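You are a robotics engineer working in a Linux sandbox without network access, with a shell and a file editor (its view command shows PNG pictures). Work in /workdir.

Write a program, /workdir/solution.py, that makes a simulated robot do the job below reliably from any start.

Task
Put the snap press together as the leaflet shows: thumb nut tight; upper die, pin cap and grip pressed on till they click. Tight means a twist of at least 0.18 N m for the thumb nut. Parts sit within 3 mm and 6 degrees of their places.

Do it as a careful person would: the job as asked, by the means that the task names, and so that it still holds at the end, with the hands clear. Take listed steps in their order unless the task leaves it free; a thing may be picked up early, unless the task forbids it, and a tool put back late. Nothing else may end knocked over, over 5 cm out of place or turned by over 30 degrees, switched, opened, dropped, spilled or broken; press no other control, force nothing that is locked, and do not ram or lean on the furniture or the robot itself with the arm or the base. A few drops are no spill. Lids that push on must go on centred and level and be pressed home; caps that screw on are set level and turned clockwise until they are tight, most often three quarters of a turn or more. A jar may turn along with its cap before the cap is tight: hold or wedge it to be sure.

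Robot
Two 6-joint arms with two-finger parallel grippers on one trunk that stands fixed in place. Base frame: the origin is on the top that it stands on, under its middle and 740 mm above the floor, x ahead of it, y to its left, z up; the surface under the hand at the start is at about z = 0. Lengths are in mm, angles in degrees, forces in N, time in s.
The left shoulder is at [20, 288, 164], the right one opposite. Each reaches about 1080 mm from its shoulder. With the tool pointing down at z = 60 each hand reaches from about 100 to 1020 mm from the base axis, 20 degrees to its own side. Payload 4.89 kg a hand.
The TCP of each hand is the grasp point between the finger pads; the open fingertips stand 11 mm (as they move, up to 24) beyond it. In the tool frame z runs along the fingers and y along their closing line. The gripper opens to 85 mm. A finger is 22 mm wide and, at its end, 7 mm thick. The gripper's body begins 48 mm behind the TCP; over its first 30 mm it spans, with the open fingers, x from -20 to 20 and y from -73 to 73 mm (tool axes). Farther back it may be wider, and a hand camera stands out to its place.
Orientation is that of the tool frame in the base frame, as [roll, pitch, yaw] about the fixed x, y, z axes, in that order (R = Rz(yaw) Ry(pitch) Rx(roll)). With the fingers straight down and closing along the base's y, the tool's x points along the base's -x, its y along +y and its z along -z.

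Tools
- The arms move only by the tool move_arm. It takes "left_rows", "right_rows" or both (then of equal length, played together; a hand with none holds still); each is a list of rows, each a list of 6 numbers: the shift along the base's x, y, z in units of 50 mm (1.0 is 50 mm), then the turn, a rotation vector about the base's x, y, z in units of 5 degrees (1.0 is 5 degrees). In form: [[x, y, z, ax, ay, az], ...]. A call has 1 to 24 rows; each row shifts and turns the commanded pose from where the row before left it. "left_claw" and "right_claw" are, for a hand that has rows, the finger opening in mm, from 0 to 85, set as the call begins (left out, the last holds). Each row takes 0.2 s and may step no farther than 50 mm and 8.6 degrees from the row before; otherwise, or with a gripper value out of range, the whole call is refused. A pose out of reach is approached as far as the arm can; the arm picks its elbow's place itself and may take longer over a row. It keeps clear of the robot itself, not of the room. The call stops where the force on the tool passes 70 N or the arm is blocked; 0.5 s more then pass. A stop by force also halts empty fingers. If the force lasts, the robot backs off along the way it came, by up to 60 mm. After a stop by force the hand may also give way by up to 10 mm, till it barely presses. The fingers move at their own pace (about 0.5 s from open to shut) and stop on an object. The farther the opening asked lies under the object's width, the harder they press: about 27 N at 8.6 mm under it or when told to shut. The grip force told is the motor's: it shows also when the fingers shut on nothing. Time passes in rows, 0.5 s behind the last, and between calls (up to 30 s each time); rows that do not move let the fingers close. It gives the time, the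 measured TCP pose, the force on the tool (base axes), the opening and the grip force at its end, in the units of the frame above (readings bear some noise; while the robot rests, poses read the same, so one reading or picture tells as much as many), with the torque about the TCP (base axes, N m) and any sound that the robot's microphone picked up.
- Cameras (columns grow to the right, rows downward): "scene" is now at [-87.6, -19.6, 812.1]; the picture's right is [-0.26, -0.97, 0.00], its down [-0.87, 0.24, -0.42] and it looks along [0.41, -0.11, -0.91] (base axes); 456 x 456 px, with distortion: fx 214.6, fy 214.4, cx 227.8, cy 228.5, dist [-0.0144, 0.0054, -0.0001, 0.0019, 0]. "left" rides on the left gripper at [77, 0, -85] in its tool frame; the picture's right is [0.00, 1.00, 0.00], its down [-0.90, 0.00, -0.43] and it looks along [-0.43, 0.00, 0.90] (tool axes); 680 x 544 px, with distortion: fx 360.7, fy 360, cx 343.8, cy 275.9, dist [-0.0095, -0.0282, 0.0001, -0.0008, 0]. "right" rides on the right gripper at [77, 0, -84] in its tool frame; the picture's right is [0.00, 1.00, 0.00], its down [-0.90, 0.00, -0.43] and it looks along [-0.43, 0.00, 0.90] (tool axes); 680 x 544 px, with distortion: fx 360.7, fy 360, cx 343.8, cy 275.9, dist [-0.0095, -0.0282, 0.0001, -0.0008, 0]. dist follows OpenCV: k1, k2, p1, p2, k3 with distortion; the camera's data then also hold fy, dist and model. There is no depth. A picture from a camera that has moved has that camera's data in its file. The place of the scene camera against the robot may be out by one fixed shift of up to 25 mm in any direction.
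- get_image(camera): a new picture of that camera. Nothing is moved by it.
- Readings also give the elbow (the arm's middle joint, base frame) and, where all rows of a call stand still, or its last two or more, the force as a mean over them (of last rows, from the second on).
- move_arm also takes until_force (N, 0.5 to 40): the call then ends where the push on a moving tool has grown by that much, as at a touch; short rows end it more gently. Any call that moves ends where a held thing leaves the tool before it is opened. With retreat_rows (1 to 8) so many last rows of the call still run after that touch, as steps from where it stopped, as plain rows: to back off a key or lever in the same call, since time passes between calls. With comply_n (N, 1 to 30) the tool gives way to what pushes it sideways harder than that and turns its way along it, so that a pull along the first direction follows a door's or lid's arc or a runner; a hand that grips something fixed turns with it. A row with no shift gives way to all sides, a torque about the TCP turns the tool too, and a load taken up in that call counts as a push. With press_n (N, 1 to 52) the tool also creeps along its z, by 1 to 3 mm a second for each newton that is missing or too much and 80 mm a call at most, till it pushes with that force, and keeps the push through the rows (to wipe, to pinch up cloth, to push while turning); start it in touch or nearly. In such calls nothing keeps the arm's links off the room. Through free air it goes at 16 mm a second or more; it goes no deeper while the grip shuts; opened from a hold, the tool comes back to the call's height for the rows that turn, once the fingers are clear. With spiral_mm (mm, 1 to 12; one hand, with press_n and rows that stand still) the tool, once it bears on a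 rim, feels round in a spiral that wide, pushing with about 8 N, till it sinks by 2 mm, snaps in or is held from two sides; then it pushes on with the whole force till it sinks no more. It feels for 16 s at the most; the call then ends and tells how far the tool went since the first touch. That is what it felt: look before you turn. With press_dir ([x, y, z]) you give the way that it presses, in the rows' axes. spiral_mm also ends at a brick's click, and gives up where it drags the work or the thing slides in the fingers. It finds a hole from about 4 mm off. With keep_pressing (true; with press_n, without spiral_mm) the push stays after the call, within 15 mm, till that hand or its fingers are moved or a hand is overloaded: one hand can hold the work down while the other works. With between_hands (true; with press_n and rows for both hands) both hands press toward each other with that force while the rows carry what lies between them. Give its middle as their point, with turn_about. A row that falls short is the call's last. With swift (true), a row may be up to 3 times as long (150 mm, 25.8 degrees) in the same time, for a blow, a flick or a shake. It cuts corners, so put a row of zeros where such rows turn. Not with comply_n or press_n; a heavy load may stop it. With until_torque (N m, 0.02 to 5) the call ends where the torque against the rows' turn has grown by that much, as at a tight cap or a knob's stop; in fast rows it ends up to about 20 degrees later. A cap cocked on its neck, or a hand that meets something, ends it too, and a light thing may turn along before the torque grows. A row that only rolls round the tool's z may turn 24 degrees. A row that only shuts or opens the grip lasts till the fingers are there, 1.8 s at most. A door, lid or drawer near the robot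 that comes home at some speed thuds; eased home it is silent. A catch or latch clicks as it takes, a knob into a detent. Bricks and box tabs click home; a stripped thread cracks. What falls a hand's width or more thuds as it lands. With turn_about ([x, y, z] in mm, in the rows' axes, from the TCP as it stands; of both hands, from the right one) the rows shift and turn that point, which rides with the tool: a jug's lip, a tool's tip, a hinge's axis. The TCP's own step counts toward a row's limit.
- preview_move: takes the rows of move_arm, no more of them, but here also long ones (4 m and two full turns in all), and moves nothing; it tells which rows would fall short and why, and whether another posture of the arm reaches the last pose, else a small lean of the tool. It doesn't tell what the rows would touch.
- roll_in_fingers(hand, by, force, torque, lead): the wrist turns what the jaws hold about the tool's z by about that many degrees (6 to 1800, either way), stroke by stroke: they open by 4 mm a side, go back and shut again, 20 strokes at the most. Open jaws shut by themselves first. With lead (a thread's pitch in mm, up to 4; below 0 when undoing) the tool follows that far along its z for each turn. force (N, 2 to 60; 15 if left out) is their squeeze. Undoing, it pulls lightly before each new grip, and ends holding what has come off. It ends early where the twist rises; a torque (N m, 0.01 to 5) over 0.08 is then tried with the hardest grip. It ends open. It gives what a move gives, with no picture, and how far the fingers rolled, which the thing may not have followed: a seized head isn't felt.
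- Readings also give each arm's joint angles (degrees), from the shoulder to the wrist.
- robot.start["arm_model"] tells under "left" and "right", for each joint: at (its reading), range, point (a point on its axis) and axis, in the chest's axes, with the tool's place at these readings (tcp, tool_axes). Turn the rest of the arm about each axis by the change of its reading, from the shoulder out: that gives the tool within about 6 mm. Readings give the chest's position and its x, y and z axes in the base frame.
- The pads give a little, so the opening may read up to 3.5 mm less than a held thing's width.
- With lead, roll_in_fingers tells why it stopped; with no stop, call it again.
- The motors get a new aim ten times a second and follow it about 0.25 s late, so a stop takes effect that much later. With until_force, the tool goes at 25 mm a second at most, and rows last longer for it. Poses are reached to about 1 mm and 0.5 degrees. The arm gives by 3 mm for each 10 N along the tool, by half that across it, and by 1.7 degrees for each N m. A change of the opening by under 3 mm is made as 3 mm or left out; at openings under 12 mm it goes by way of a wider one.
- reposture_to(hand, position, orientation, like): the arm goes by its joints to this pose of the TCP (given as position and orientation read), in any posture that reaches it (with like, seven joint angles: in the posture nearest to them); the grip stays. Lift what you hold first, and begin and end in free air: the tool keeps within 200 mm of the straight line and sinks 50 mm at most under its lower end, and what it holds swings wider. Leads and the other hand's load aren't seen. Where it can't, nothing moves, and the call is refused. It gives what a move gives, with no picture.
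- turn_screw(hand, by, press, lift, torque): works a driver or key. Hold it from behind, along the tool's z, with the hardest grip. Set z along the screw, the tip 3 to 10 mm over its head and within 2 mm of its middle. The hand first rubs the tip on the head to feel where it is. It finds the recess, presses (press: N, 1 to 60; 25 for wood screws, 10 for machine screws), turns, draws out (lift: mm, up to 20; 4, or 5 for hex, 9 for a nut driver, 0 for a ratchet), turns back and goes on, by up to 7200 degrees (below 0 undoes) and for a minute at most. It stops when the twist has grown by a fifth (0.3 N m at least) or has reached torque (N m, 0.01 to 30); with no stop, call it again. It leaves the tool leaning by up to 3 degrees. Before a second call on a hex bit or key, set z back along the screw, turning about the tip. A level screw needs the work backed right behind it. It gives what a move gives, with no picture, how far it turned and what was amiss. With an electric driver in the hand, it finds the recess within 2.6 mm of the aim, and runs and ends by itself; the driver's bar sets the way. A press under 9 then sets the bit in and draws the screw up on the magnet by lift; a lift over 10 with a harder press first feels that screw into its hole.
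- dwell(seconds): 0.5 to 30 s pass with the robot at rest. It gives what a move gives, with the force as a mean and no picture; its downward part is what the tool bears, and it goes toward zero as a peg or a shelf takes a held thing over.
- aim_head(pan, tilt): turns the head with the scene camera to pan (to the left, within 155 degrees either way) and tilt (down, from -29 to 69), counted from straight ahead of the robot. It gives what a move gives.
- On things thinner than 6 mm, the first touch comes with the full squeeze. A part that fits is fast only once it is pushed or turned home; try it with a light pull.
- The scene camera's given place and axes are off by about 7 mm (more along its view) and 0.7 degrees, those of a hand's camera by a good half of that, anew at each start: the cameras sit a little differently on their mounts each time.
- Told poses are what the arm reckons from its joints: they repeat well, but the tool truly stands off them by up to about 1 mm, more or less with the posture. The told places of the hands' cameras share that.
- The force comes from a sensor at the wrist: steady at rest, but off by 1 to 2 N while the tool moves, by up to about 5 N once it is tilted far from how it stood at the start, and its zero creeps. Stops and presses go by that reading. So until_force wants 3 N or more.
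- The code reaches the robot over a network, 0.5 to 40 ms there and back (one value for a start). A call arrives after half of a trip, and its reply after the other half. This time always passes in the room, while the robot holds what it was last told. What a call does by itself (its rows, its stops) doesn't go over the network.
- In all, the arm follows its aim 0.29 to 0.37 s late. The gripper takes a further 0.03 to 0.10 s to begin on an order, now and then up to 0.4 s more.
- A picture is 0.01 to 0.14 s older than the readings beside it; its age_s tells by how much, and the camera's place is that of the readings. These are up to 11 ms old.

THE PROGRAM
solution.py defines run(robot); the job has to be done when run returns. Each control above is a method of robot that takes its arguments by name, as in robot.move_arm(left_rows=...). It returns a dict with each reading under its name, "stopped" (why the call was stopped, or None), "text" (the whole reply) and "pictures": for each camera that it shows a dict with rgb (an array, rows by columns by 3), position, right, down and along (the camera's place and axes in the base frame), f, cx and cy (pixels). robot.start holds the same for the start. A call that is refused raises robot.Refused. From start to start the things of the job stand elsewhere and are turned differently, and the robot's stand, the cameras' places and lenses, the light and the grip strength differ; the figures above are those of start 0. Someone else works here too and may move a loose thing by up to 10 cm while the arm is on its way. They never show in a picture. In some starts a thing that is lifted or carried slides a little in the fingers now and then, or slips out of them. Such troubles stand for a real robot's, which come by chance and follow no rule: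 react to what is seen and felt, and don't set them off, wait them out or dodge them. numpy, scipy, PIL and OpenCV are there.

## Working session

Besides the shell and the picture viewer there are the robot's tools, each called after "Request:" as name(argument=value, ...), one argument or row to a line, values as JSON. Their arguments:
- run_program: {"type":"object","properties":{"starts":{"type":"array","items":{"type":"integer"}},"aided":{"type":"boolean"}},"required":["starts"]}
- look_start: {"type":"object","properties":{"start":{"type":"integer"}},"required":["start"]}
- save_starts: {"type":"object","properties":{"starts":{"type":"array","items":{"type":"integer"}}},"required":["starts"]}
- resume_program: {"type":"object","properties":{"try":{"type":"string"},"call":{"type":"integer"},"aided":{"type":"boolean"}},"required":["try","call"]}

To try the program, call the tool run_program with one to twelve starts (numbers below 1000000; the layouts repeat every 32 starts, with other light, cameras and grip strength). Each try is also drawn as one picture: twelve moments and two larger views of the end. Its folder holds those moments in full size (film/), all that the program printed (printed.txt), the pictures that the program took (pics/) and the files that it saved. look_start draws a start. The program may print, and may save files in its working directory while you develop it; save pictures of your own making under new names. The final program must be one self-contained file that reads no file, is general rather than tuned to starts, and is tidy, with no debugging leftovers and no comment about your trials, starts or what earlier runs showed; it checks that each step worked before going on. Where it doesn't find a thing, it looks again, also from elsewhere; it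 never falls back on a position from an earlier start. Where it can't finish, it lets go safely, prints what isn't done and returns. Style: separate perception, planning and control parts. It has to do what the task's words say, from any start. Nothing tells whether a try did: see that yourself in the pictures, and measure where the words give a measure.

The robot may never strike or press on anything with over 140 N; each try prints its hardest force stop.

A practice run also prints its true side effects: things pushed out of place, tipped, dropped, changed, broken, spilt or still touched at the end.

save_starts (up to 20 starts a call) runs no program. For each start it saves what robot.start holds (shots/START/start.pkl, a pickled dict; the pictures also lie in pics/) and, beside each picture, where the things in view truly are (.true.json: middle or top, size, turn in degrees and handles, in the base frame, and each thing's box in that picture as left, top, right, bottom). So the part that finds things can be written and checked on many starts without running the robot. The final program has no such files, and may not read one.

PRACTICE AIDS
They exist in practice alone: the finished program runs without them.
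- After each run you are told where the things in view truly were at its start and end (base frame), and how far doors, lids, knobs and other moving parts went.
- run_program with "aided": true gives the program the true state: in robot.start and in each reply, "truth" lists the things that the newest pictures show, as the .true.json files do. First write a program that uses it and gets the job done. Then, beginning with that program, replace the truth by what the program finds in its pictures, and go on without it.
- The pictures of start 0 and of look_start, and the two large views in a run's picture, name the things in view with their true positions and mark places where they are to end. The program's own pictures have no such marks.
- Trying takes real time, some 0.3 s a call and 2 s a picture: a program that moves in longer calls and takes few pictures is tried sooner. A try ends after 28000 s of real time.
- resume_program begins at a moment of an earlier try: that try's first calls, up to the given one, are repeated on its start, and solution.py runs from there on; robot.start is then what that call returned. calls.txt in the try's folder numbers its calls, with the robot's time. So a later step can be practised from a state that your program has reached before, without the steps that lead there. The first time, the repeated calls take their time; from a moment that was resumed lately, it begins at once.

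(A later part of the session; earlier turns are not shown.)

Request:
run_program(
  starts=[320,321,322],
)

```text
start 320: the program ran to its end; ended at 1368 s after 911 calls; force stops 0; side effects: none; picture: runs/056_start320/film.png
truly, at the start (base frame, mm): lower die middle [405.0, 77.0, 31.0], turned 91.0 degrees; edge guide middle [302.0, -357.0, 26.0], turned 177.0 degrees; guide bushing middle [332.0, 201.0, 27.0], turned -12.0 degrees; return spring middle [429.0, 17.0, 10.0], turned 0.0 degrees; ram middle [404.0, 167.0, 53.0], turned 91.0 degrees; press lever middle [410.0, -383.0, 40.0], turned -90.0 degrees; pivot pin middle [255.0, -328.0, 34.0], turned 90.0 degrees; thumb nut middle [216.0, 120.0, 8.0], turned 79.0 degrees; press leaflet middle [571.0, -357.0, 133.0], turned -91.0 degrees; small neck band middle [500.0, 197.0, 2.0], its own corners [[465.0, 118.0, 1.0], [531.0, 117.0, 1.0], [534.0, 118.0, 2.0], [468.0, 118.0, 3.0]], 56% lying open; small parts board middle [345.0, 121.0, 15.0], turned -89.0 degrees; press frame middle [330.0, -120.0, 98.0], turned -90.0 degrees; lever board middle [335.0, -398.0, 15.0], turned -90.0 degrees
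truly, at the end (base frame, mm): lower die middle [330.0, -155.0, 44.0], turned 40.0 degrees; edge guide middle [323.0, -115.0, 41.0], turned -89.0 degrees; guide bushing middle [329.0, -156.0, 121.0], turned -42.0 degrees; return spring middle [329.0, -155.0, 147.0], turned 146.0 degrees; ram middle [328.0, -155.0, 125.0], turned 62.0 degrees; press lever middle [328.0, -160.0, 192.0], turned -90.0 degrees; pivot pin middle [327.0, -89.0, 180.0], turned 90.0 degrees; thumb nut middle [259.0, -115.0, 42.0], turned -130.0 degrees; upper die middle [328.0, -155.0, 78.0], turned 45.0 degrees; pin cap middle [351.0, -89.0, 180.0], turned -90.0 degrees; lever grip middle [328.0, -235.0, 199.0], turned 62.0 degrees; reel board middle [440.0, 310.0, 776.0], turned -90.0 degrees; press leaflet middle [571.0, -357.0, 133.0], turned -91.0 degrees; top parts board middle [640.0, 310.0, 769.0], turned -90.0 degrees; cotton reel middle [405.0, 310.0, 791.0], turned 90.0 degrees; pincushion middle [595.0, 380.0, 791.0], turned 90.0 degrees
The snap press is put together.

start 321: the program ran to its end; ended at 1324 s after 929 calls; force stops 0; side effects: none; picture: runs/056_start321/film.png
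truly, at the start (base frame, mm): lower die middle [390.0, 180.0, 31.0], turned 90.0 degrees; edge guide middle [344.0, -309.0, 29.0], turned -1.0 degrees; guide bushing middle [222.0, 212.0, 19.0], turned -85.0 degrees; return spring middle [457.0, 231.0, 12.0], turned -81.0 degrees; ram middle [390.0, 270.0, 53.0], turned 90.0 degrees; press lever middle [420.0, -291.0, 40.0], turned -91.0 degrees; pivot pin middle [266.0, -233.0, 34.0], turned 89.0 degrees; thumb nut middle [373.0, 342.0, 8.0], turned 115.0 degrees; upper die middle [270.0, 180.0, 16.0], turned 90.0 degrees; pin cap middle [303.0, -248.0, 15.0], turned -22.0 degrees; press leaflet middle [617.0, -280.0, 133.0], turned -93.0 degrees; small neck band middle [500.0, 297.0, 2.0], its own corners [[465.0, 218.0, 1.0], [531.0, 217.0, 1.0], [534.0, 218.0, 2.0], [468.0, 218.0, 2.0]], 56% lying open; lever board middle [345.0, -304.0, 15.0], turned -91.0 degrees; press frame middle [330.0, -20.0, 98.0], turned -90.0 degrees
truly, at the end (base frame, mm): lower die middle [329.0, -57.0, 44.0], turned 50.0 degrees; edge guide middle [323.0, -17.0, 41.0], turned -89.0 degrees; guide bushing middle [329.0, -57.0, 121.0], turned -116.0 degrees; ram middle [330.0, -57.0, 125.0], turned 71.0 degrees; press lever middle [330.0, -63.0, 192.0], turned -89.0 degrees; pivot pin middle [327.0, 7.0, 180.0], turned 91.0 degrees; thumb nut middle [259.0, -18.0, 42.0], turned -33.0 degrees; pin cap middle [352.0, 8.0, 180.0], turned 91.0 degrees; lever grip middle [332.0, -139.0, 199.0], turned -33.0 degrees; press leaflet middle [617.0, -280.0, 133.0], turned -93.0 degrees; small neck band middle [500.0, 297.0, 2.0], its own corners [[465.0, 218.0, 1.0], [531.0, 217.0, 1.0], [534.0, 218.0, 2.0], [468.0, 218.0, 3.0]],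 56% lying open; orange shorts middle [275.0, -544.0, 42.0], its own corners (two of the hem, then the upper outer ends) [[227.0, -517.0, 1.0], [261.0, -601.0, 1.0], [313.0, -569.0, 4.0], [312.0, -520.0, 1.0]], the middle of its top edge [349.0, -525.0, 2.0], 19% lying open; grey cardigan middle [295.0, 509.0, 28.0], its own corners (two of the hem, then the upper outer ends) [[303.0, 583.0, 3.0], [365.0, 430.0, 3.0], [294.0, 454.0, 5.0], [238.0, 511.0, 2.0]], the middle of its top edge [353.0, 536.0, 2.0], 16% lying open
Trouble: the thumb nut has been moved.
The snap press is put together.

start 322: the program ran to its end; ended at 1300 s after 867 calls; force stops 0; side effects: none; picture: runs/056_start322/film.png
truly, at the start (base frame, mm): lower die middle [390.0, 130.0, 31.0], turned 90.0 degrees; edge guide middle [339.0, -357.0, 29.0], turned -5.0 degrees; guide bushing middle [357.0, 175.0, 27.0], turned 20.0 degrees; return spring middle [365.0, 68.0, 13.0], turned 97.0 degrees; ram middle [390.0, 220.0, 53.0], turned 90.0 degrees; press lever middle [415.0, -344.0, 40.0], turned -95.0 degrees; pivot pin middle [266.0, -275.0, 34.0], turned 85.0 degrees; thumb nut middle [263.0, 259.0, 16.0], turned -97.0 degrees; upper die middle [270.0, 130.0, 16.0], turned 90.0 degrees; pin cap middle [280.0, -345.0, 15.0], turned -1.0 degrees; lever grip middle [277.0, -403.0, 20.0], turned -156.0 degrees; small neck band middle [500.0, 247.0, 2.0], its own corners [[465.0, 168.0, 1.0], [531.0, 167.0, 1.0], [534.0, 168.0, 2.0], [468.0, 168.0, 3.0]], 56% lying open; press leaflet middle [597.0, -349.0, 133.0], turned -95.0 degrees; small parts board middle [330.0, 175.0, 15.0], turned -90.0 degrees; press frame middle [330.0, -70.0, 98.0], turned -90.0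 degrees; grey cardigan middle [295.0, 459.0, 28.0], its own corners (two of the hem, then the upper outer ends) [[303.0, 533.0, 3.0], [365.0, 380.0, 3.0], [294.0, 404.0, 5.0], [238.0, 461.0, 2.0]], the middle of its top edge [353.0, 486.0, 2.0], 16% lying open
truly, at the end (base frame, mm): lower die middle [330.0, -105.0, 44.0], turned 40.0 degrees; edge guide middle [325.0, -65.0, 41.0], turned -89.0 degrees; guide bushing middle [329.0, -105.0, 121.0], turned -29.0 degrees; return spring middle [329.0, -105.0, 147.0], turned 118.0 degrees; ram middle [329.0, -105.0, 125.0], turned 90.0 degrees; press lever middle [329.0, -111.0, 192.0], turned -90.0 degrees; pivot pin middle [327.0, -40.0, 180.0], turned 90.0 degrees; thumb nut middle [259.0, -66.0, 42.0], turned 135.0 degrees; upper die middle [329.0, -105.0, 78.0], turned 143.0 degrees; pin cap middle [352.0, -40.0, 180.0], turned 90.0 degrees; lever grip middle [329.0, -186.0, 199.0], turned 15.0 degrees; press leaflet middle [597.0, -349.0, 133.0], turned -95.0 degrees; small neck band middle [500.0, 247.0, 2.0], its own corners [[465.0, 168.0, 1.0], [531.0, 167.0, 1.0], [534.0, 168.0, 2.0], [468.0, 168.0, 3.0]], 56% lying open; orange shorts middle [275.0, -595.0, 42.0], its own corners (two of the hem, then the upper outer ends) [[227.0, -567.0, 1.0], [261.0, -651.0, 1.0], [313.0, -619.0, 4.0], [312.0, -570.0, 1.0]], the middle of its top edge [349.0, -575.0, 2.0], 19% lying open; grey cardigan middle [295.0, 459.0, 28.0], its own corners (two of the hem, then the upper outer ends) [[303.0, 533.0, 3.0], [365.0, 380.0, 3.0], [294.0, 404.0, 5.0], [238.0, 461.0, 2.0]], the middle of its top edge [353.0, 486.0, 2.0], 16% lying open
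The snap press is put together.
```

```bash
cd /workdir; cat /tmp/t140.py; OMP_NUM_THREADS=1 python3 /tmp/t140.py 056 320,321,322 -120,-22,-70
```

```text
import sys; sys.path.insert(0,'/workdir/dev')
from lib import *
import json
run=sys.argv[1]; y0s=dict(zip(map(int,sys.argv[2].split(',')),map(float,sys.argv[3].split(','))))
ims=[]
for s,y0 in y0s.items():
    fs=sorted(glob.glob(f'/workdir/runs/{run}_start{s}/pics/*.png'),key=lambda f:int(os.path.basename(f).split('_')[0]))
    P=Thing('press',PRESS,shift(329,y0,0)); pt=np.array([329,y0-35,78.]); got=[]
    for f in fs[::-1]:
        j=json.load(open(f[:-4]+'.json')); e=np.array(j['position']); R=np.column_stack([j['right'],j['down'],j['along']])
        l=(pt-e)@R
        if l[2]<50: continue
        u=l[:2]/l[2]*j['f']+[j['cx'],j['cy']]
        if not(40<u[0]<640 and 40<u[1]<500) or P.solids.hide(np.array([pt+(0,0,4),pt+(0,0,-4)]),e).any(): continue
        im=np.array(Image.open(f).convert('RGB')); S=220/(110*j['f']/l[2])
        M=np.array([[S,0,110-S*u[0]],[0,S,110-S*u[1]]]); t=cv2.warpAffine((255*(im/255.)**.7).astype(np.uint8),M,(220,220),flags=cv2.INTER_CUBIC)
        cv2.putText(t,f'{s} {os.path.basename(f)[:-4]} of {len(fs)}',(3,14),0,.42,(0,255,255)); got.append(t)
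        if len(got)==3: break
    ims+=got+[np.zeros((220,220,3),np.uint8)]*(3-len(got))
sheet(ims,'/tmp/o.png',6)
```

View /workdir/runs/056_start321/film.png

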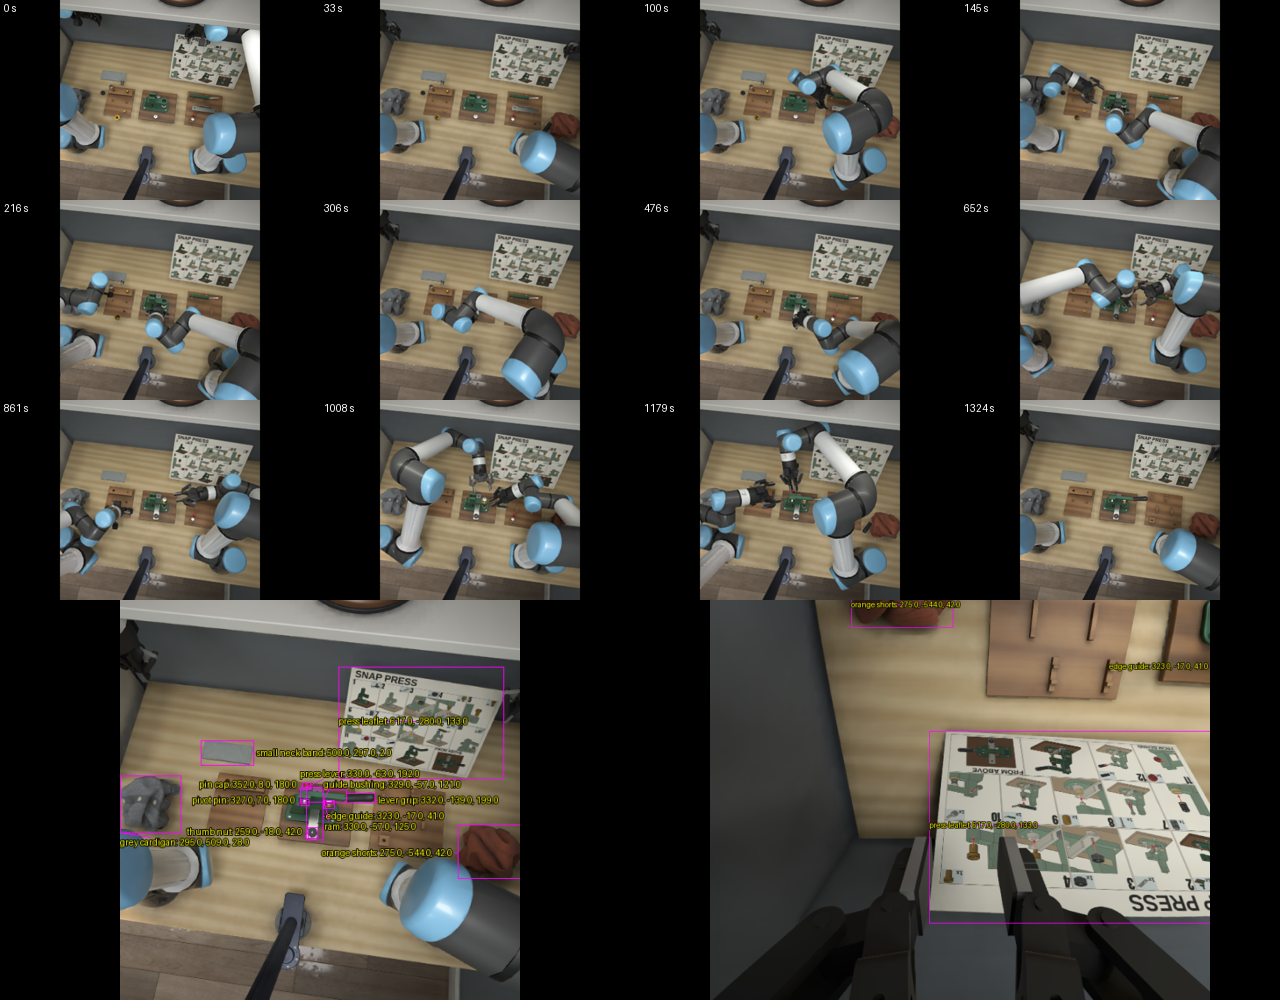

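View /tmp/o.png

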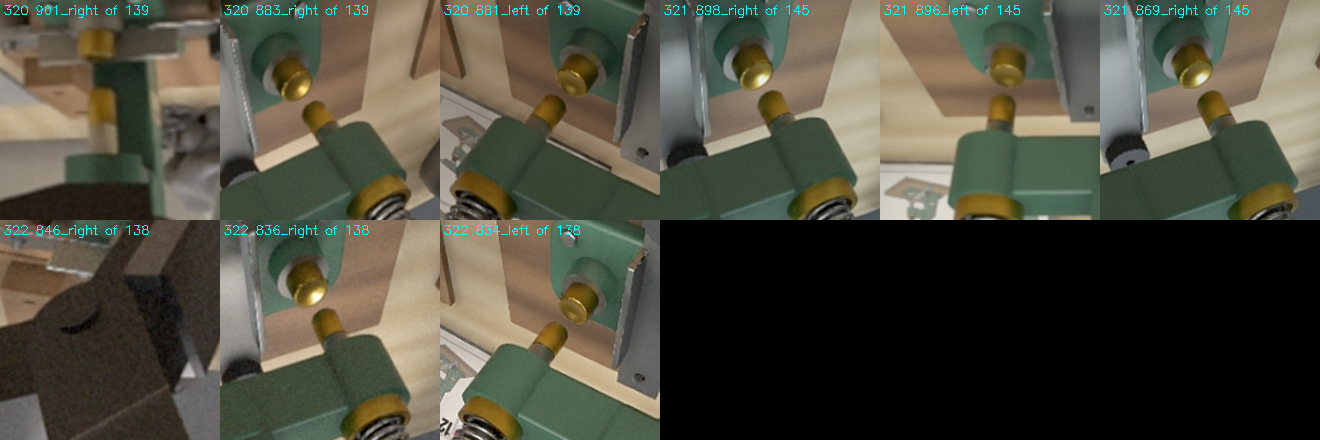

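Request:
run_program(
  starts=[323,324,325,326,327,328,329,330,331,332],
)

```text
start 323: the program ran to its end; ended at 1461 s after 932 calls; force stops 0; side effects: none; picture: runs/057_start323/film.png
truly, at the start (base frame, mm): lower die middle [390.0, 230.0, 31.0], turned 90.0 degrees; edge guide middle [369.0, -247.0, 24.0], turned 176.0 degrees; return spring middle [345.0, 197.0, 21.0], turned -155.0 degrees; ram middle [390.0, 320.0, 53.0], turned 90.0 degrees; press lever middle [408.0, -246.0, 40.0], turned -94.0 degrees; pivot pin middle [257.0, -181.0, 34.0], turned 86.0 degrees; thumb nut middle [333.0, 262.0, 16.0], turned 122.0 degrees; lever grip middle [373.0, -366.0, 19.0], turned 46.0 degrees; press leaflet middle [569.0, -216.0, 133.0], turned -89.0 degrees; small neck band middle [500.0, 348.0, 2.0], its own corners [[465.0, 268.0, 1.0], [531.0, 268.0, 1.0], [534.0, 269.0, 2.0], [468.0, 268.0, 3.0]], 56% lying open; press frame middle [330.0, 30.0, 98.0], turned -90.0 degrees; grey cardigan middle [295.0, 559.0, 28.0], its own corners (two of the hem, then the upper outer ends) [[303.0, 633.0, 3.0], [365.0, 480.0, 3.0], [294.0, 504.0, 5.0], [238.0, 561.0, 2.0]], the middle of its top edge [352.0, 586.0, 2.0], 16% lying open; small parts board middle [330.0, 275.0, 15.0], turned -90.0 degrees; lever board middle [332.0, -256.0, 15.0], turned -94.0 degrees
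truly, at the end (base frame, mm): lower die middle [328.0, -5.0, 44.0], turned 30.0 degrees; edge guide middle [324.0, 35.0, 41.0], turned -90.0 degrees; guide bushing middle [329.0, -4.0, 121.0], turned -97.0 degrees; return spring middle [329.0, -4.0, 147.0], turned -174.0 degrees; ram middle [329.0, -5.0, 125.0], turned 72.0 degrees; press lever middle [328.0, -8.0, 192.0], turned -90.0 degrees; pivot pin middle [326.0, 61.0, 180.0], turned 90.0 degrees; thumb nut middle [258.0, 35.0, 42.0], turned -68.0 degrees; upper die middle [329.0, -4.0, 78.0], turned -46.0 degrees; pin cap middle [351.0, 61.0, 180.0], turned -91.0 degrees; lever grip middle [328.0, -84.0, 199.0], turned 113.0 degrees; reel board middle [440.0, 460.0, 776.0], turned -90.0 degrees; press leaflet middle [569.0, -216.0, 133.0], turned -89.0 degrees; top parts board middle [640.0, 460.0, 769.0], turned -90.0 degrees; cotton reel middle [405.0, 460.0, 791.0], turned 90.0 degrees; pincushion middle [595.0, 530.0, 791.0], turned 90.0 degrees
The snap press is put together.

start 324: the program ran to its end; ended at 1402 s after 919 calls; force stops 0; side effects: none; picture: runs/057_start324/film.png
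truly, at the start (base frame, mm): lower die middle [390.0, 230.0, 31.0], turned 90.0 degrees; edge guide middle [334.0, -309.0, 26.0], turned -9.0 degrees; guide bushing middle [285.0, 393.0, 19.0], turned -128.0 degrees; return spring middle [254.0, 174.0, 13.0], turned 107.0 degrees; ram middle [390.0, 320.0, 53.0], turned 90.0 degrees; press lever middle [415.0, -230.0, 40.0], turned -90.0 degrees; pivot pin middle [260.0, -175.0, 34.0], turned 90.0 degrees; thumb nut middle [240.0, 332.0, 16.0], turned 105.0 degrees; upper die middle [270.0, 230.0, 16.0], turned 90.0 degrees; pin cap middle [260.0, -245.0, 15.0], turned 90.0 degrees; lever grip middle [259.0, -368.0, 16.0], turned -152.0 degrees; small neck band middle [500.0, 347.0, 2.0], its own corners [[465.0, 268.0, 1.0], [531.0, 267.0, 1.0], [534.0, 268.0, 2.0], [468.0, 268.0, 3.0]], 56% lying open; press leaflet middle [595.0, -226.0, 133.0], turned -95.0 degrees; grey cardigan middle [295.0, 559.0, 28.0], its own corners (two of the hem, then the upper outer ends) [[303.0, 633.0, 3.0], [365.0, 480.0, 3.0], [294.0, 504.0, 5.0], [238.0, 561.0, 2.0]], the middle of its top edge [353.0, 586.0, 2.0], 16% lying open; small parts board middle [330.0, 275.0, 15.0], turned -90.0 degrees; press frame middle [330.0, 30.0, 98.0], turned -90.0 degrees
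truly, at the end (base frame, mm): lower die middle [328.0, -3.0, 44.0], turned 60.0 degrees; edge guide middle [323.0, 37.0, 41.0], turned -90.0 degrees; guide bushing middle [329.0, -3.0, 121.0], turned -178.0 degrees; return spring middle [329.0, -3.0, 147.0], turned 157.0 degrees; ram middle [329.0, -3.0, 125.0], turned 40.0 degrees; press lever middle [329.0, -6.0, 192.0], turned -90.0 degrees; pivot pin middle [327.0, 63.0, 180.0], turned 90.0 degrees; thumb nut middle [259.0, 37.0, 42.0], turned -38.0 degrees; upper die middle [329.0, -3.0, 78.0], turned 123.0 degrees; pin cap middle [352.0, 63.0, 180.0], turned -90.0 degrees; lever grip middle [330.0, -82.0, 199.0], turned 61.0 degrees; press leaflet middle [595.0, -226.0, 133.0], turned -95.0 degrees; small neck band middle [500.0, 347.0, 2.0], its own corners [[465.0, 268.0, 1.0], [531.0, 267.0, 1.0], [534.0, 268.0, 2.0], [468.0, 268.0, 3.0]], 56% lying open; orange shorts middle [275.0, -495.0, 42.0], its own corners (two of the hem, then the upper outer ends) [[227.0, -467.0, 1.0], [261.0, -551.0, 1.0], [313.0, -519.0, 4.0], [312.0, -470.0, 1.0]], the middle of its top edge [349.0, -475.0, 2.0], 19% lying open; grey cardigan middle [295.0, 559.0, 28.0], its own corners (two of the hem, then the upper outer ends) [[303.0, 633.0, 3.0], [365.0, 480.0, 3.0], [294.0, 504.0, 5.0], [238.0, 561.0, 2.0]], the middle of its top edge [353.0, 586.0, 2.0], 16% lying open
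Trouble: the pin cap doesn't click.
The snap press is put together.

start 325: the program ran to its end; ended at 1452 s after 931 calls; force stops 0; side effects: none; picture: runs/057_start325/film.png
truly, at the start (base frame, mm): lower die middle [388.0, 224.0, 31.0], turned 93.0 degrees; edge guide middle [357.0, -256.0, 29.0], turned 2.0 degrees; guide bushing middle [257.0, 258.0, 27.0], turned 147.0 degrees; return spring middle [301.0, 205.0, 21.0], turned 13.0 degrees; ram middle [383.0, 314.0, 53.0], turned 93.0 degrees; press lever middle [431.0, -233.0, 40.0], turned -88.0 degrees; pivot pin middle [275.0, -183.0, 34.0], turned 92.0 degrees; lever grip middle [316.0, -399.0, 12.0], turned 115.0 degrees; press leaflet middle [585.0, -240.0, 133.0], turned -90.0 degrees; small neck band middle [500.0, 347.0, 2.0], its own corners [[465.0, 268.0, 1.0], [531.0, 267.0, 1.0], [534.0, 268.0, 2.0], [468.0, 268.0, 3.0]], 56% lying open; press frame middle [330.0, 30.0, 98.0], turned -90.0 degrees; lever board middle [357.0, -251.0, 15.0], turned -88.0 degrees
truly, at the end (base frame, mm): lower die middle [327.0, -4.0, 44.0], turned 52.0 degrees; edge guide middle [323.0, 36.0, 41.0], turned -91.0 degrees; guide bushing middle [328.0, -4.0, 121.0], turned 116.0 degrees; return spring middle [327.0, -4.0, 147.0], turned -23.0 degrees; ram middle [327.0, -4.0, 125.0], turned -11.0 degrees; press lever middle [328.0, -8.0, 192.0], turned -90.0 degrees; pivot pin middle [326.0, 61.0, 180.0], turned 90.0 degrees; thumb nut middle [258.0, 36.0, 42.0], turned -137.0 degrees; upper die middle [327.0, -4.0, 78.0], turned 37.0 degrees; pin cap middle [351.0, 61.0, 180.0], turned -90.0 degrees; lever grip middle [328.0, -84.0, 199.0], turned 179.0 degrees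; press leaflet middle [585.0, -240.0, 133.0], turned -90.0 degrees; small neck band middle [500.0, 347.0, 2.0], its own corners [[465.0, 268.0, 1.0], [531.0, 267.0, 1.0], [534.0, 268.0, 2.0], [468.0, 268.0, 3.0]], 56% lying open; orange shorts middle [275.0, -495.0, 42.0], its own corners (two of the hem, then the upper outer ends) [[227.0, -467.0, 1.0], [261.0, -551.0, 1.0], [313.0, -519.0, 4.0], [312.0, -470.0, 1.0]], the middle of its top edge [349.0, -475.0, 2.0], 19% lying open; grey cardigan middle [295.0, 559.0, 28.0], its own corners (two of the hem, then the upper outer ends) [[303.0, 633.0, 3.0], [365.0, 480.0, 3.0], [294.0, 504.0, 5.0], [238.0, 561.0, 2.0]], the middle of its top edge [353.0, 586.0, 2.0], 16% lying open; lever board middle [353.0, -251.0, 15.0], turned -88.0 degrees
Trouble: the lever grip doesn't go in.
Trouble: the lever grip doesn't go in.
The snap press is put together.

start 326: the program ran to its end; ended at 1368 s after 896 calls; force stops 0; side effects: none; picture: runs/057_start326/film.png
truly, at the start (base frame, mm): lower die middle [390.0, 180.0, 31.0], turned 90.0 degrees; edge guide middle [376.0, -300.0, 29.0], turned -4.0 degrees; guide bushing middle [339.0, 337.0, 19.0], turned -150.0 degrees; return spring middle [454.0, 157.0, 10.0], turned -85.0 degrees; ram middle [390.0, 270.0, 53.0], turned 90.0 degrees; press lever middle [415.0, -280.0, 40.0], turned -90.0 degrees; pivot pin middle [260.0, -225.0, 34.0], turned 90.0 degrees; thumb nut middle [228.0, 270.0, 12.0], turned 64.0 degrees; upper die middle [270.0, 180.0, 16.0], turned 90.0 degrees; pin cap middle [259.0, -382.0, 15.0], turned 89.0 degrees; lever grip middle [319.0, -421.0, 17.0], turned -20.0 degrees; press leaflet middle [594.0,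 -275.0, 133.0], turned -94.0 degrees; press frame middle [330.0, -20.0, 98.0], turned -90.0 degrees; small neck band middle [500.0, 297.0, 2.0], its own corners [[465.0, 218.0, 1.0], [531.0, 217.0, 1.0], [534.0, 218.0, 2.0], [468.0, 218.0, 3.0]], 56% lying open; small parts board middle [330.0, 225.0, 15.0], turned -90.0 degrees; lever board middle [340.0, -295.0, 15.0], turned -90.0 degrees
truly, at the end (base frame, mm): lower die middle [329.0, -56.0, 44.0], turned 60.0 degrees; edge guide middle [324.0, -16.0, 41.0], turned -90.0 degrees; guide bushing middle [330.0, -56.0, 121.0], turned 151.0 degrees; return spring middle [330.0, -56.0, 147.0], turned -68.0 degrees; ram middle [330.0, -56.0, 125.0], turned 90.0 degrees; press lever middle [330.0, -62.0, 192.0], turned -89.0 degrees; pivot pin middle [327.0, 8.0, 180.0], turned 91.0 degrees; thumb nut middle [259.0, -17.0, 42.0], turned -164.0 degrees; upper die middle [330.0, -56.0, 78.0], turned 31.0 degrees; pin cap middle [352.0, 9.0, 180.0], turned -89.0 degrees; lever grip middle [332.0, -138.0, 199.0], turned 26.0 degrees; press leaflet middle [594.0, -275.0, 133.0], turned -94.0 degrees; small neck band middle [500.0, 297.0, 2.0], its own corners [[465.0, 218.0, 1.0], [531.0, 217.0, 1.0], [534.0, 218.0, 2.0], [468.0, 218.0, 3.0]], 56% lying open; orange shorts middle [275.0, -545.0, 42.0], its own corners (two of the hem, then the upper outer ends) [[227.0, -517.0, 1.0], [261.0, -601.0, 1.0], [313.0, -569.0, 4.0], [312.0, -520.0, 1.0]], the middle of its top edge [349.0, -525.0, 2.0], 19% lying open; grey cardigan middle [295.0, 509.0, 28.0], its own corners (two of the hem, then the upper outer ends) [[303.0, 583.0, 3.0], [365.0, 430.0, 3.0], [294.0, 454.0, 5.0], [238.0, 511.0, 2.0]], the middle of its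 top edge [353.0, 536.0, 2.0], 16% lying open
The snap press is put together.

start 327: the program ran to its end; ended at 1503 s after 971 calls; force stops 0; side effects: none; picture: runs/057_start327/film.png
truly, at the start (base frame, mm): lower die middle [390.0, 230.0, 31.0], turned 90.0 degrees; edge guide middle [340.0, -250.0, 29.0], turned 0.0 degrees; guide bushing middle [204.0, 358.0, 13.0], turned -121.0 degrees; return spring middle [372.0, 172.0, 13.0], turned -99.0 degrees; ram middle [390.0, 320.0, 53.0], turned 90.0 degrees; press lever middle [415.0, -230.0, 40.0], turned -90.0 degrees; pivot pin middle [260.0, -175.0, 34.0], turned 90.0 degrees; thumb nut middle [352.0, 375.0, 8.0], turned 26.0 degrees; upper die middle [270.0, 230.0, 16.0], turned 90.0 degrees; pin cap middle [251.0, -221.0, 15.0], turned -132.0 degrees; lever grip middle [314.0, -401.0, 12.0], turned -85.0 degrees; press leaflet middle [607.0, -220.0, 133.0], turned -89.0 degrees; small neck band middle [500.0, 347.0, 2.0], its own corners [[465.0, 268.0, 1.0], [531.0, 267.0, 1.0], [534.0, 268.0, 2.0], [468.0, 268.0, 3.0]], 56% lying open; small parts board middle [330.0, 275.0, 15.0], turned -90.0 degrees; press frame middle [330.0, 30.0, 98.0], turned -90.0 degrees; lever board middle [340.0, -245.0, 15.0], turned -90.0 degrees
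truly, at the end (base frame, mm): lower die middle [328.0, -6.0, 44.0], turned 60.0 degrees; edge guide middle [324.0, 35.0, 41.0], turned -90.0 degrees; guide bushing middle [329.0, -6.0, 121.0], turned -173.0 degrees; return spring middle [329.0, -6.0, 147.0], turned -61.0 degrees; ram middle [329.0, -5.0, 125.0], turned 51.0 degrees; press lever middle [329.0, -9.0, 192.0], turned -90.0 degrees; pivot pin middle [327.0, 60.0, 180.0], turned 90.0 degrees; thumb nut middle [259.0, 35.0, 42.0], turned -105.0 degrees; pin cap middle [352.0, 60.0, 180.0], turned 90.0 degrees; lever grip middle [328.0, -85.0, 199.0], turned -144.0 degrees; press leaflet middle [607.0, -220.0, 133.0], turned -89.0 degrees; small neck band middle [500.0, 347.0, 2.0], its own corners [[465.0, 268.0, 1.0], [531.0, 267.0, 1.0], [534.0, 268.0, 2.0], [468.0, 268.0, 3.0]], 56% lying open; orange shorts middle [275.0, -495.0, 42.0], its own corners (two of the hem, then the upper outer ends) [[227.0, -467.0, 1.0], [261.0, -551.0, 1.0], [313.0, -519.0, 4.0], [312.0, -470.0, 1.0]], the middle of its top edge [349.0, -475.0, 2.0], 19% lying open; grey cardigan middle [295.0, 559.0, 28.0], its own corners (two of the hem, then the upper outer ends) [[303.0, 633.0, 3.0], [365.0, 480.0, 3.0], [294.0, 504.0, 5.0], [238.0, 561.0, 2.0]], the middle of its top edge [353.0, 586.0, 2.0], 16% lying open
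Trouble: the upper die doesn't click.
The snap press is put together.

start 328: the program ran to its end; ended at 1687 s after 1054 calls; force stops 0; side effects: none; picture: runs/057_start328/film.png
truly, at the start (base frame, mm): lower die middle [390.0, 180.0, 31.0], turned 90.0 degrees; edge guide middle [367.0, -259.0, 29.0], turned -175.0 degrees; guide bushing middle [355.0, 224.0, 27.0], turned 116.0 degrees; return spring middle [252.0, 126.0, 13.0], turned -102.0 degrees; ram middle [390.0, 270.0, 53.0], turned 90.0 degrees; press lever middle [415.0, -280.0, 40.0], turned -90.0 degrees; pivot pin middle [260.0, -225.0, 34.0], turned 90.0 degrees; thumb nut middle [281.0, 336.0, 8.0], turned -124.0 degrees; upper die middle [270.0, 180.0, 16.0], turned 90.0 degrees; pin cap middle [314.0, -399.0, 15.0], turned -104.0 degrees; lever grip middle [361.0, -428.0, 12.0], turned -92.0 degrees; press leaflet middle [606.0, -268.0, 133.0], turned -92.0 degrees; small neck band middle [500.0, 297.0, 2.0], its own corners [[465.0, 218.0, 1.0], [531.0, 217.0, 1.0], [534.0, 218.0, 2.0], [468.0, 218.0, 3.0]], 56% lying open; small parts board middle [330.0, 225.0, 15.0], turned -90.0 degrees; lever board middle [340.0, -295.0, 15.0], turned -90.0 degrees; press frame middle [330.0, -20.0, 98.0], turned -90.0 degrees
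truly, at the end (base frame, mm): lower die middle [328.0, -55.0, 44.0], turned 48.0 degrees; edge guide middle [324.0, -14.0, 41.0], turned -90.0 degrees; guide bushing middle [328.0, -55.0, 121.0], turned 54.0 degrees; ram middle [328.0, -55.0, 125.0], turned 35.0 degrees; press lever middle [328.0, -61.0, 192.0], turned -90.0 degrees; pivot pin middle [326.0, 10.0, 180.0], turned 90.0 degrees; thumb nut middle [258.0, -15.0, 42.0], turned 124.0 degrees; pin cap middle [351.0, 10.0, 180.0], turned 90.0 degrees; lever grip middle [328.0, -136.0, 199.0], turned 39.0 degrees; press leaflet middle [606.0, -268.0, 133.0], turned -92.0 degrees; small neck band middle [500.0, 297.0, 2.0], its own corners [[465.0, 218.0, 1.0], [531.0, 217.0, 1.0], [534.0, 218.0, 2.0], [468.0, 218.0, 3.0]], 56% lying open; grey cardigan middle [295.0, 509.0, 28.0], its own corners (two of the hem, then the upper outer ends) [[303.0, 583.0, 3.0], [365.0, 430.0, 3.0], [294.0, 454.0, 5.0], [238.0, 511.0, 2.0]], the middle of its top edge [353.0, 536.0, 2.0], 16% lying open; orange shorts middle [275.0, -545.0, 42.0], its own corners (two of the hem, then the upper outer ends) [[227.0, -517.0, 1.0], [261.0, -601.0, 1.0], [313.0, -569.0, 4.0], [312.0, -520.0, 1.0]], the middle of its top edge [349.0, -525.0, 2.0], 19% lying open
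Trouble: the part has slipped out of the fingers.
Trouble: the upper die doesn't click.
The snap press is put together.

start 329: the program ran to its end; ended at 1436 s after 926 calls; force stops 0; side effects: none; picture: runs/057_start329/film.png
truly, at the start (base frame, mm): lower die middle [380.0, 71.0, 31.0], turned 88.0 degrees; edge guide middle [340.0, -400.0, 29.0], turned 0.0 degrees; guide bushing middle [340.0, 248.0, 19.0], turned -43.0 degrees; return spring middle [338.0, 54.0, 21.0], turned -177.0 degrees; ram middle [382.0, 161.0, 53.0], turned 88.0 degrees; press lever middle [415.0, -380.0, 40.0], turned -90.0 degrees; pivot pin middle [260.0, -325.0, 34.0], turned 90.0 degrees; thumb nut middle [224.0, 229.0, 8.0], turned -159.0 degrees; upper die middle [260.0, 74.0, 16.0], turned 88.0 degrees; pin cap middle [281.0, -492.0, 15.0], turned 86.0 degrees; lever grip middle [280.0, -431.0, 20.0], turned 5.0 degrees; press leaflet middle [581.0, -316.0, 133.0], turned -94.0 degrees; small neck band middle [500.0, 198.0, 2.0], its own corners [[465.0, 118.0, 1.0], [531.0, 118.0, 1.0], [534.0, 119.0, 2.0], [468.0, 118.0, 3.0]], 56% lying open; small parts board middle [321.0, 117.0, 15.0], turned -92.0 degrees; lever board middle [340.0, -395.0, 15.0], turned -90.0 degrees
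truly, at the end (base frame, mm): lower die middle [329.0, -155.0, 44.0], turned 39.0 degrees; edge guide middle [324.0, -115.0, 41.0], turned -90.0 degrees; guide bushing middle [330.0, -155.0, 121.0], turned -89.0 degrees; return spring middle [330.0, -155.0, 147.0], turned 148.0 degrees; ram middle [329.0, -155.0, 125.0], turned 60.0 degrees; press lever middle [328.0, -159.0, 192.0], turned -90.0 degrees; pivot pin middle [327.0, -90.0, 180.0], turned 90.0 degrees; thumb nut middle [259.0, -116.0, 42.0], turned 43.0 degrees; upper die middle [329.0, -155.0, 78.0], turned 33.0 degrees; pin cap middle [352.0, -90.0, 180.0], turned -90.0 degrees; lever grip middle [329.0, -235.0, 199.0], turned 57.0 degrees; press leaflet middle [581.0, -316.0, 133.0], turned -94.0 degrees; small neck band middle [500.0, 198.0, 2.0], its own corners [[465.0, 118.0, 1.0], [531.0, 118.0, 1.0], [534.0, 119.0, 2.0], [468.0, 118.0, 3.0]], 56% lying open; orange shorts middle [275.0, -645.0, 42.0], its own corners (two of the hem, then the upper outer ends) [[227.0, -617.0, 1.0], [262.0, -701.0, 1.0], [313.0, -669.0, 4.0], [312.0, -619.0, 1.0]], the middle of its top edge [349.0, -625.0, 2.0], 19% lying open; grey cardigan middle [295.0, 409.0, 28.0], its own corners (two of the hem, then the upper outer ends) [[303.0, 483.0, 3.0], [365.0, 330.0, 3.0], [294.0, 354.0, 5.0], [238.0, 411.0, 2.0]], the middle of its top edge [352.0, 436.0, 2.0], 16% lying open
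Trouble: the upper die has been moved.
The snap press is put together.

start 330: the program ran to its end; ended at 1399 s after 866 calls; force stops 0; side effects: none; picture: runs/057_start330/film.png
truly, at the start (base frame, mm): lower die middle [381.0, 165.0, 31.0], turned 86.0 degrees; edge guide middle [330.0, -311.0, 29.0], turned -7.0 degrees; guide bushing middle [355.0, 344.0, 19.0], turned -139.0 degrees; return spring middle [449.0, 252.0, 10.0], turned -94.0 degrees; ram middle [388.0, 255.0, 53.0], turned 86.0 degrees; press lever middle [407.0, -300.0, 40.0], turned -97.0 degrees; pivot pin middle [260.0, -227.0, 34.0], turned 83.0 degrees; thumb nut middle [286.0, 217.0, 16.0], turned 139.0 degrees; upper die middle [262.0, 175.0, 16.0], turned 86.0 degrees; pin cap middle [282.0, -304.0, 15.0], turned 150.0 degrees; lever grip middle [329.0, -452.0, 12.0], turned -125.0 degrees; small neck band middle [500.0, 297.0, 2.0], its own corners [[465.0, 218.0, 1.0], [531.0, 217.0, 1.0], [534.0, 218.0, 2.0], [468.0, 218.0, 3.0]], 56% lying open; press leaflet middle [600.0, -255.0, 133.0], turned -88.0 degrees; press frame middle [330.0, -20.0, 98.0], turned -90.0 degrees; small parts board middle [325.0, 215.0, 15.0], turned -94.0 degrees; grey cardigan middle [295.0, 509.0, 28.0], its own corners (two of the hem, then the upper outer ends) [[303.0, 583.0, 3.0], [365.0, 430.0, 3.0], [294.0, 454.0, 5.0], [238.0, 511.0, 2.0]], the middle of its top edge [353.0, 536.0, 2.0], 16% lying open
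truly, at the end (base frame, mm): lower die middle [329.0, -55.0, 44.0], turned 36.0 degrees; edge guide middle [324.0, -15.0, 41.0], turned -90.0 degrees; guide bushing middle [330.0, -56.0, 121.0], turned 163.0 degrees; return spring middle [330.0, -56.0, 147.0], turned 164.0 degrees; ram middle [330.0, -56.0, 125.0], turned 2.0 degrees; press lever middle [330.0, -60.0, 192.0], turned -90.0 degrees; pivot pin middle [327.0, 10.0, 180.0], turned 91.0 degrees; thumb nut middle [259.0, -16.0, 42.0], turned -3.0 degrees; pin cap middle [352.0, 10.0, 180.0], turned -90.0 degrees; lever grip middle [330.0, -136.0, 199.0], turned -43.0 degrees; press leaflet middle [600.0, -255.0, 133.0], turned -88.0 degrees; small neck band middle [500.0, 297.0, 2.0], its own corners [[465.0, 218.0, 1.0], [531.0, 217.0, 1.0], [534.0, 218.0, 2.0], [468.0, 218.0, 3.0]], 56% lying open; orange shorts middle [275.0, -545.0, 42.0], its own corners (two of the hem, then the upper outer ends) [[227.0, -517.0, 1.0], [261.0, -601.0, 1.0], [313.0, -569.0, 4.0], [312.0, -520.0, 1.0]], the middle of its top edge [349.0, -525.0, 2.0], 19% lying open; grey cardigan middle [295.0, 509.0, 28.0], its own corners (two of the hem, then the upper outer ends) [[303.0, 583.0, 3.0], [365.0, 430.0, 3.0], [294.0, 454.0, 5.0], [238.0, 511.0, 2.0]], the middle of its top edge [353.0, 536.0, 2.0], 16% lying open
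The snap press is put together.

start 331: the program ran to its end; ended at 1585 s after 1018 calls; force stops 0; side effects: none; picture: runs/057_start331/film.png
truly, at the start (base frame, mm): lower die middle [390.0, 130.0, 31.0], turned 90.0 degrees; edge guide middle [379.0, -366.0, 25.0], turned -1.0 degrees; guide bushing middle [259.0, 280.0, 19.0], turned -45.0 degrees; return spring middle [420.0, 67.0, 13.0], turned -24.0 degrees; ram middle [390.0, 220.0, 53.0], turned 90.0 degrees; press lever middle [419.0, -337.0, 40.0], turned -90.0 degrees; pivot pin middle [264.0, -283.0, 34.0], turned 90.0 degrees; thumb nut middle [239.0, 171.0, 16.0], turned -54.0 degrees; upper die middle [270.0, 130.0, 16.0], turned 90.0 degrees; pin cap middle [264.0, -382.0, 15.0], turned 159.0 degrees; lever grip middle [309.0, -324.0, 20.0], turned 3.0 degrees; small neck band middle [500.0, 247.0, 2.0], its own corners [[465.0, 168.0, 1.0], [531.0, 167.0, 1.0], [534.0, 168.0, 2.0], [468.0, 168.0, 3.0]], 56% lying open; press leaflet middle [571.0, -267.0, 133.0], turned -90.0 degrees; small parts board middle [330.0, 175.0, 15.0], turned -90.0 degrees; grey cardigan middle [295.0, 459.0, 28.0], its own corners (two of the hem, then the upper outer ends) [[303.0, 533.0, 3.0], [365.0, 380.0, 3.0], [294.0, 404.0, 5.0], [238.0, 461.0, 2.0]], the middle of its top edge [353.0, 486.0, 2.0], 16% lying open; press frame middle [330.0, -70.0, 98.0], turned -90.0 degrees
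truly, at the end (base frame, mm): lower die middle [329.0, -106.0, 44.0], turned 43.0 degrees; edge guide middle [324.0, -66.0, 41.0], turned -90.0 degrees; guide bushing middle [329.0, -106.0, 121.0], turned -85.0 degrees; return spring middle [329.0, -106.0, 147.0], turned -13.0 degrees; ram middle [329.0, -106.0, 125.0], turned 50.0 degrees; press lever middle [329.0, -110.0, 192.0], turned -89.0 degrees; pivot pin middle [326.0, -41.0, 180.0], turned 91.0 degrees; thumb nut middle [258.0, -67.0, 42.0], turned 169.0 degrees; upper die middle [329.0, -105.0, 78.0], turned 60.0 degrees; pin cap middle [351.0, -40.0, 180.0], turned -89.0 degrees; lever grip middle [330.0, -185.0, 199.0], turned 63.0 degrees; press leaflet middle [571.0, -267.0, 133.0], turned -90.0 degrees; small neck band middle [500.0, 247.0, 2.0], its own corners [[465.0, 168.0, 1.0], [531.0, 167.0, 1.0], [534.0, 168.0, 2.0], [468.0, 168.0, 3.0]], 56% lying open; orange shorts middle [275.0, -595.0, 42.0], its own corners (two of the hem, then the upper outer ends) [[227.0, -567.0, 1.0], [261.0, -651.0, 1.0], [313.0, -619.0, 4.0], [312.0, -570.0, 1.0]], the middle of its top edge [349.0, -575.0, 2.0], 19% lying open; grey cardigan middle [295.0, 459.0, 28.0], its own corners (two of the hem, then the upper outer ends) [[303.0, 533.0, 3.0], [365.0, 380.0, 3.0], [294.0, 404.0, 5.0], [238.0, 461.0, 2.0]], the middle of its top edge [353.0, 486.0, 2.0], 16% lying open
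Trouble: the part has slipped out of the fingers.
The snap press is put together.

start 332: the program ran to its end; ended at 1531 s after 940 calls; force stops 0; side effects: none; picture: runs/057_start332/film.png
truly, at the start (base frame, mm): lower die middle [390.0, 230.0, 31.0], turned 90.0 degrees; edge guide middle [308.0, -190.0, 25.0], turned 170.0 degrees; guide bushing middle [303.0, 391.0, 19.0], turned -155.0 degrees; return spring middle [434.0, 172.0, 13.0], turned -141.0 degrees; ram middle [390.0, 320.0, 53.0], turned 90.0 degrees; press lever middle [415.0, -230.0, 40.0], turned -90.0 degrees; pivot pin middle [260.0, -175.0, 34.0], turned 90.0 degrees; thumb nut middle [249.0, 271.0, 16.0], turned 41.0 degrees; upper die middle [270.0, 230.0, 16.0], turned 90.0 degrees; pin cap middle [301.0, -378.0, 7.0], turned 81.0 degrees; lever grip middle [251.0, -395.0, 12.0], turned 89.0 degrees; press leaflet middle [588.0, -169.0, 133.0], turned -96.0 degrees; press frame middle [330.0, 30.0, 98.0], turned -90.0 degrees; small neck band middle [500.0, 347.0, 2.0], its own corners [[465.0, 268.0, 1.0], [531.0, 267.0, 1.0], [534.0, 268.0, 2.0], [468.0, 268.0, 3.0]], 56% lying open; stand foot middle [460.0, -20.0, 781.0], turned -90.0 degrees; lever board middle [340.0, -245.0, 15.0], turned -90.0 degrees
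truly, at the end (base frame, mm): lower die middle [327.0, -6.0, 44.0], turned 98.0 degrees; edge guide middle [323.0, 34.0, 41.0], turned -90.0 degrees; guide bushing middle [327.0, -6.0, 121.0], turned 163.0 degrees; return spring middle [327.0, -6.0, 147.0], turned -160.0 degrees; ram middle [327.0, -6.0, 125.0], turned 90.0 degrees; press lever middle [327.0, -9.0, 192.0], turned -90.0 degrees; pivot pin middle [326.0, 60.0, 180.0], turned 90.0 degrees; thumb nut middle [258.0, 35.0, 42.0], turned -98.0 degrees; upper die middle [327.0, -6.0, 78.0], turned 37.0 degrees; pin cap middle [351.0, 60.0, 180.0], turned -90.0 degrees; lever grip middle [326.0, -85.0, 199.0], turned -31.0 degrees; press leaflet middle [588.0, -169.0, 133.0], turned -96.0 degrees; small neck band middle [500.0, 347.0, 2.0], its own corners [[465.0, 268.0, 1.0], [531.0, 267.0, 1.0], [534.0, 268.0, 2.0], [468.0, 268.0, 3.0]], 56% lying open; orange shorts middle [275.0, -495.0, 42.0], its own corners (two of the hem, then the upper outer ends) [[227.0, -467.0, 1.0], [261.0, -551.0, 1.0], [313.0, -519.0, 4.0], [312.0, -470.0, 1.0]], the middle of its top edge [349.0, -475.0, 2.0], 19% lying open; grey cardigan middle [295.0, 559.0, 28.0], its own corners (two of the hem, then the upper outer ends) [[303.0, 633.0, 3.0], [365.0, 480.0, 3.0], [294.0, 504.0, 5.0], [238.0, 561.0, 2.0]], the middle of its top edge [353.0, 586.0, 2.0], 16% lying open
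Trouble: the upper die can't be lined up as it is held.
Trouble: the upper die doesn't click.
The snap press is put together.
```

```bash
cd /workdir; cp solution.py /tmp/solution_057.py; OMP_NUM_THREADS=1 python3 /tmp/t140.py 057 323,324,325,326,327,328,329,330,331,332 30,32,31,-21,30,-20,-120,-20,-71,29; ls runs/057_start327; head -5 runs/057_start327/calls.txt; grep -n -i -c "click" runs/057_start3*/calls.txt
```

```text
calls.txt
film
film.png
pics
printed.txt
solution.py
1 0.9 s move_arm
2 1.8 s move_arm
3 1.8 s preview_move
4 3.0 s move_arm
5 3.9 s move_arm
runs/057_start323/calls.txt:0
runs/057_start324/calls.txt:0
runs/057_start325/calls.txt:0
runs/057_start326/calls.txt:0
runs/057_start327/calls.txt:0
runs/057_start328/calls.txt:0
runs/057_start329/calls.txt:0
runs/057_start330/calls.txt:0
runs/057_start331/calls.txt:0
runs/057_start332/calls.txt:0
```

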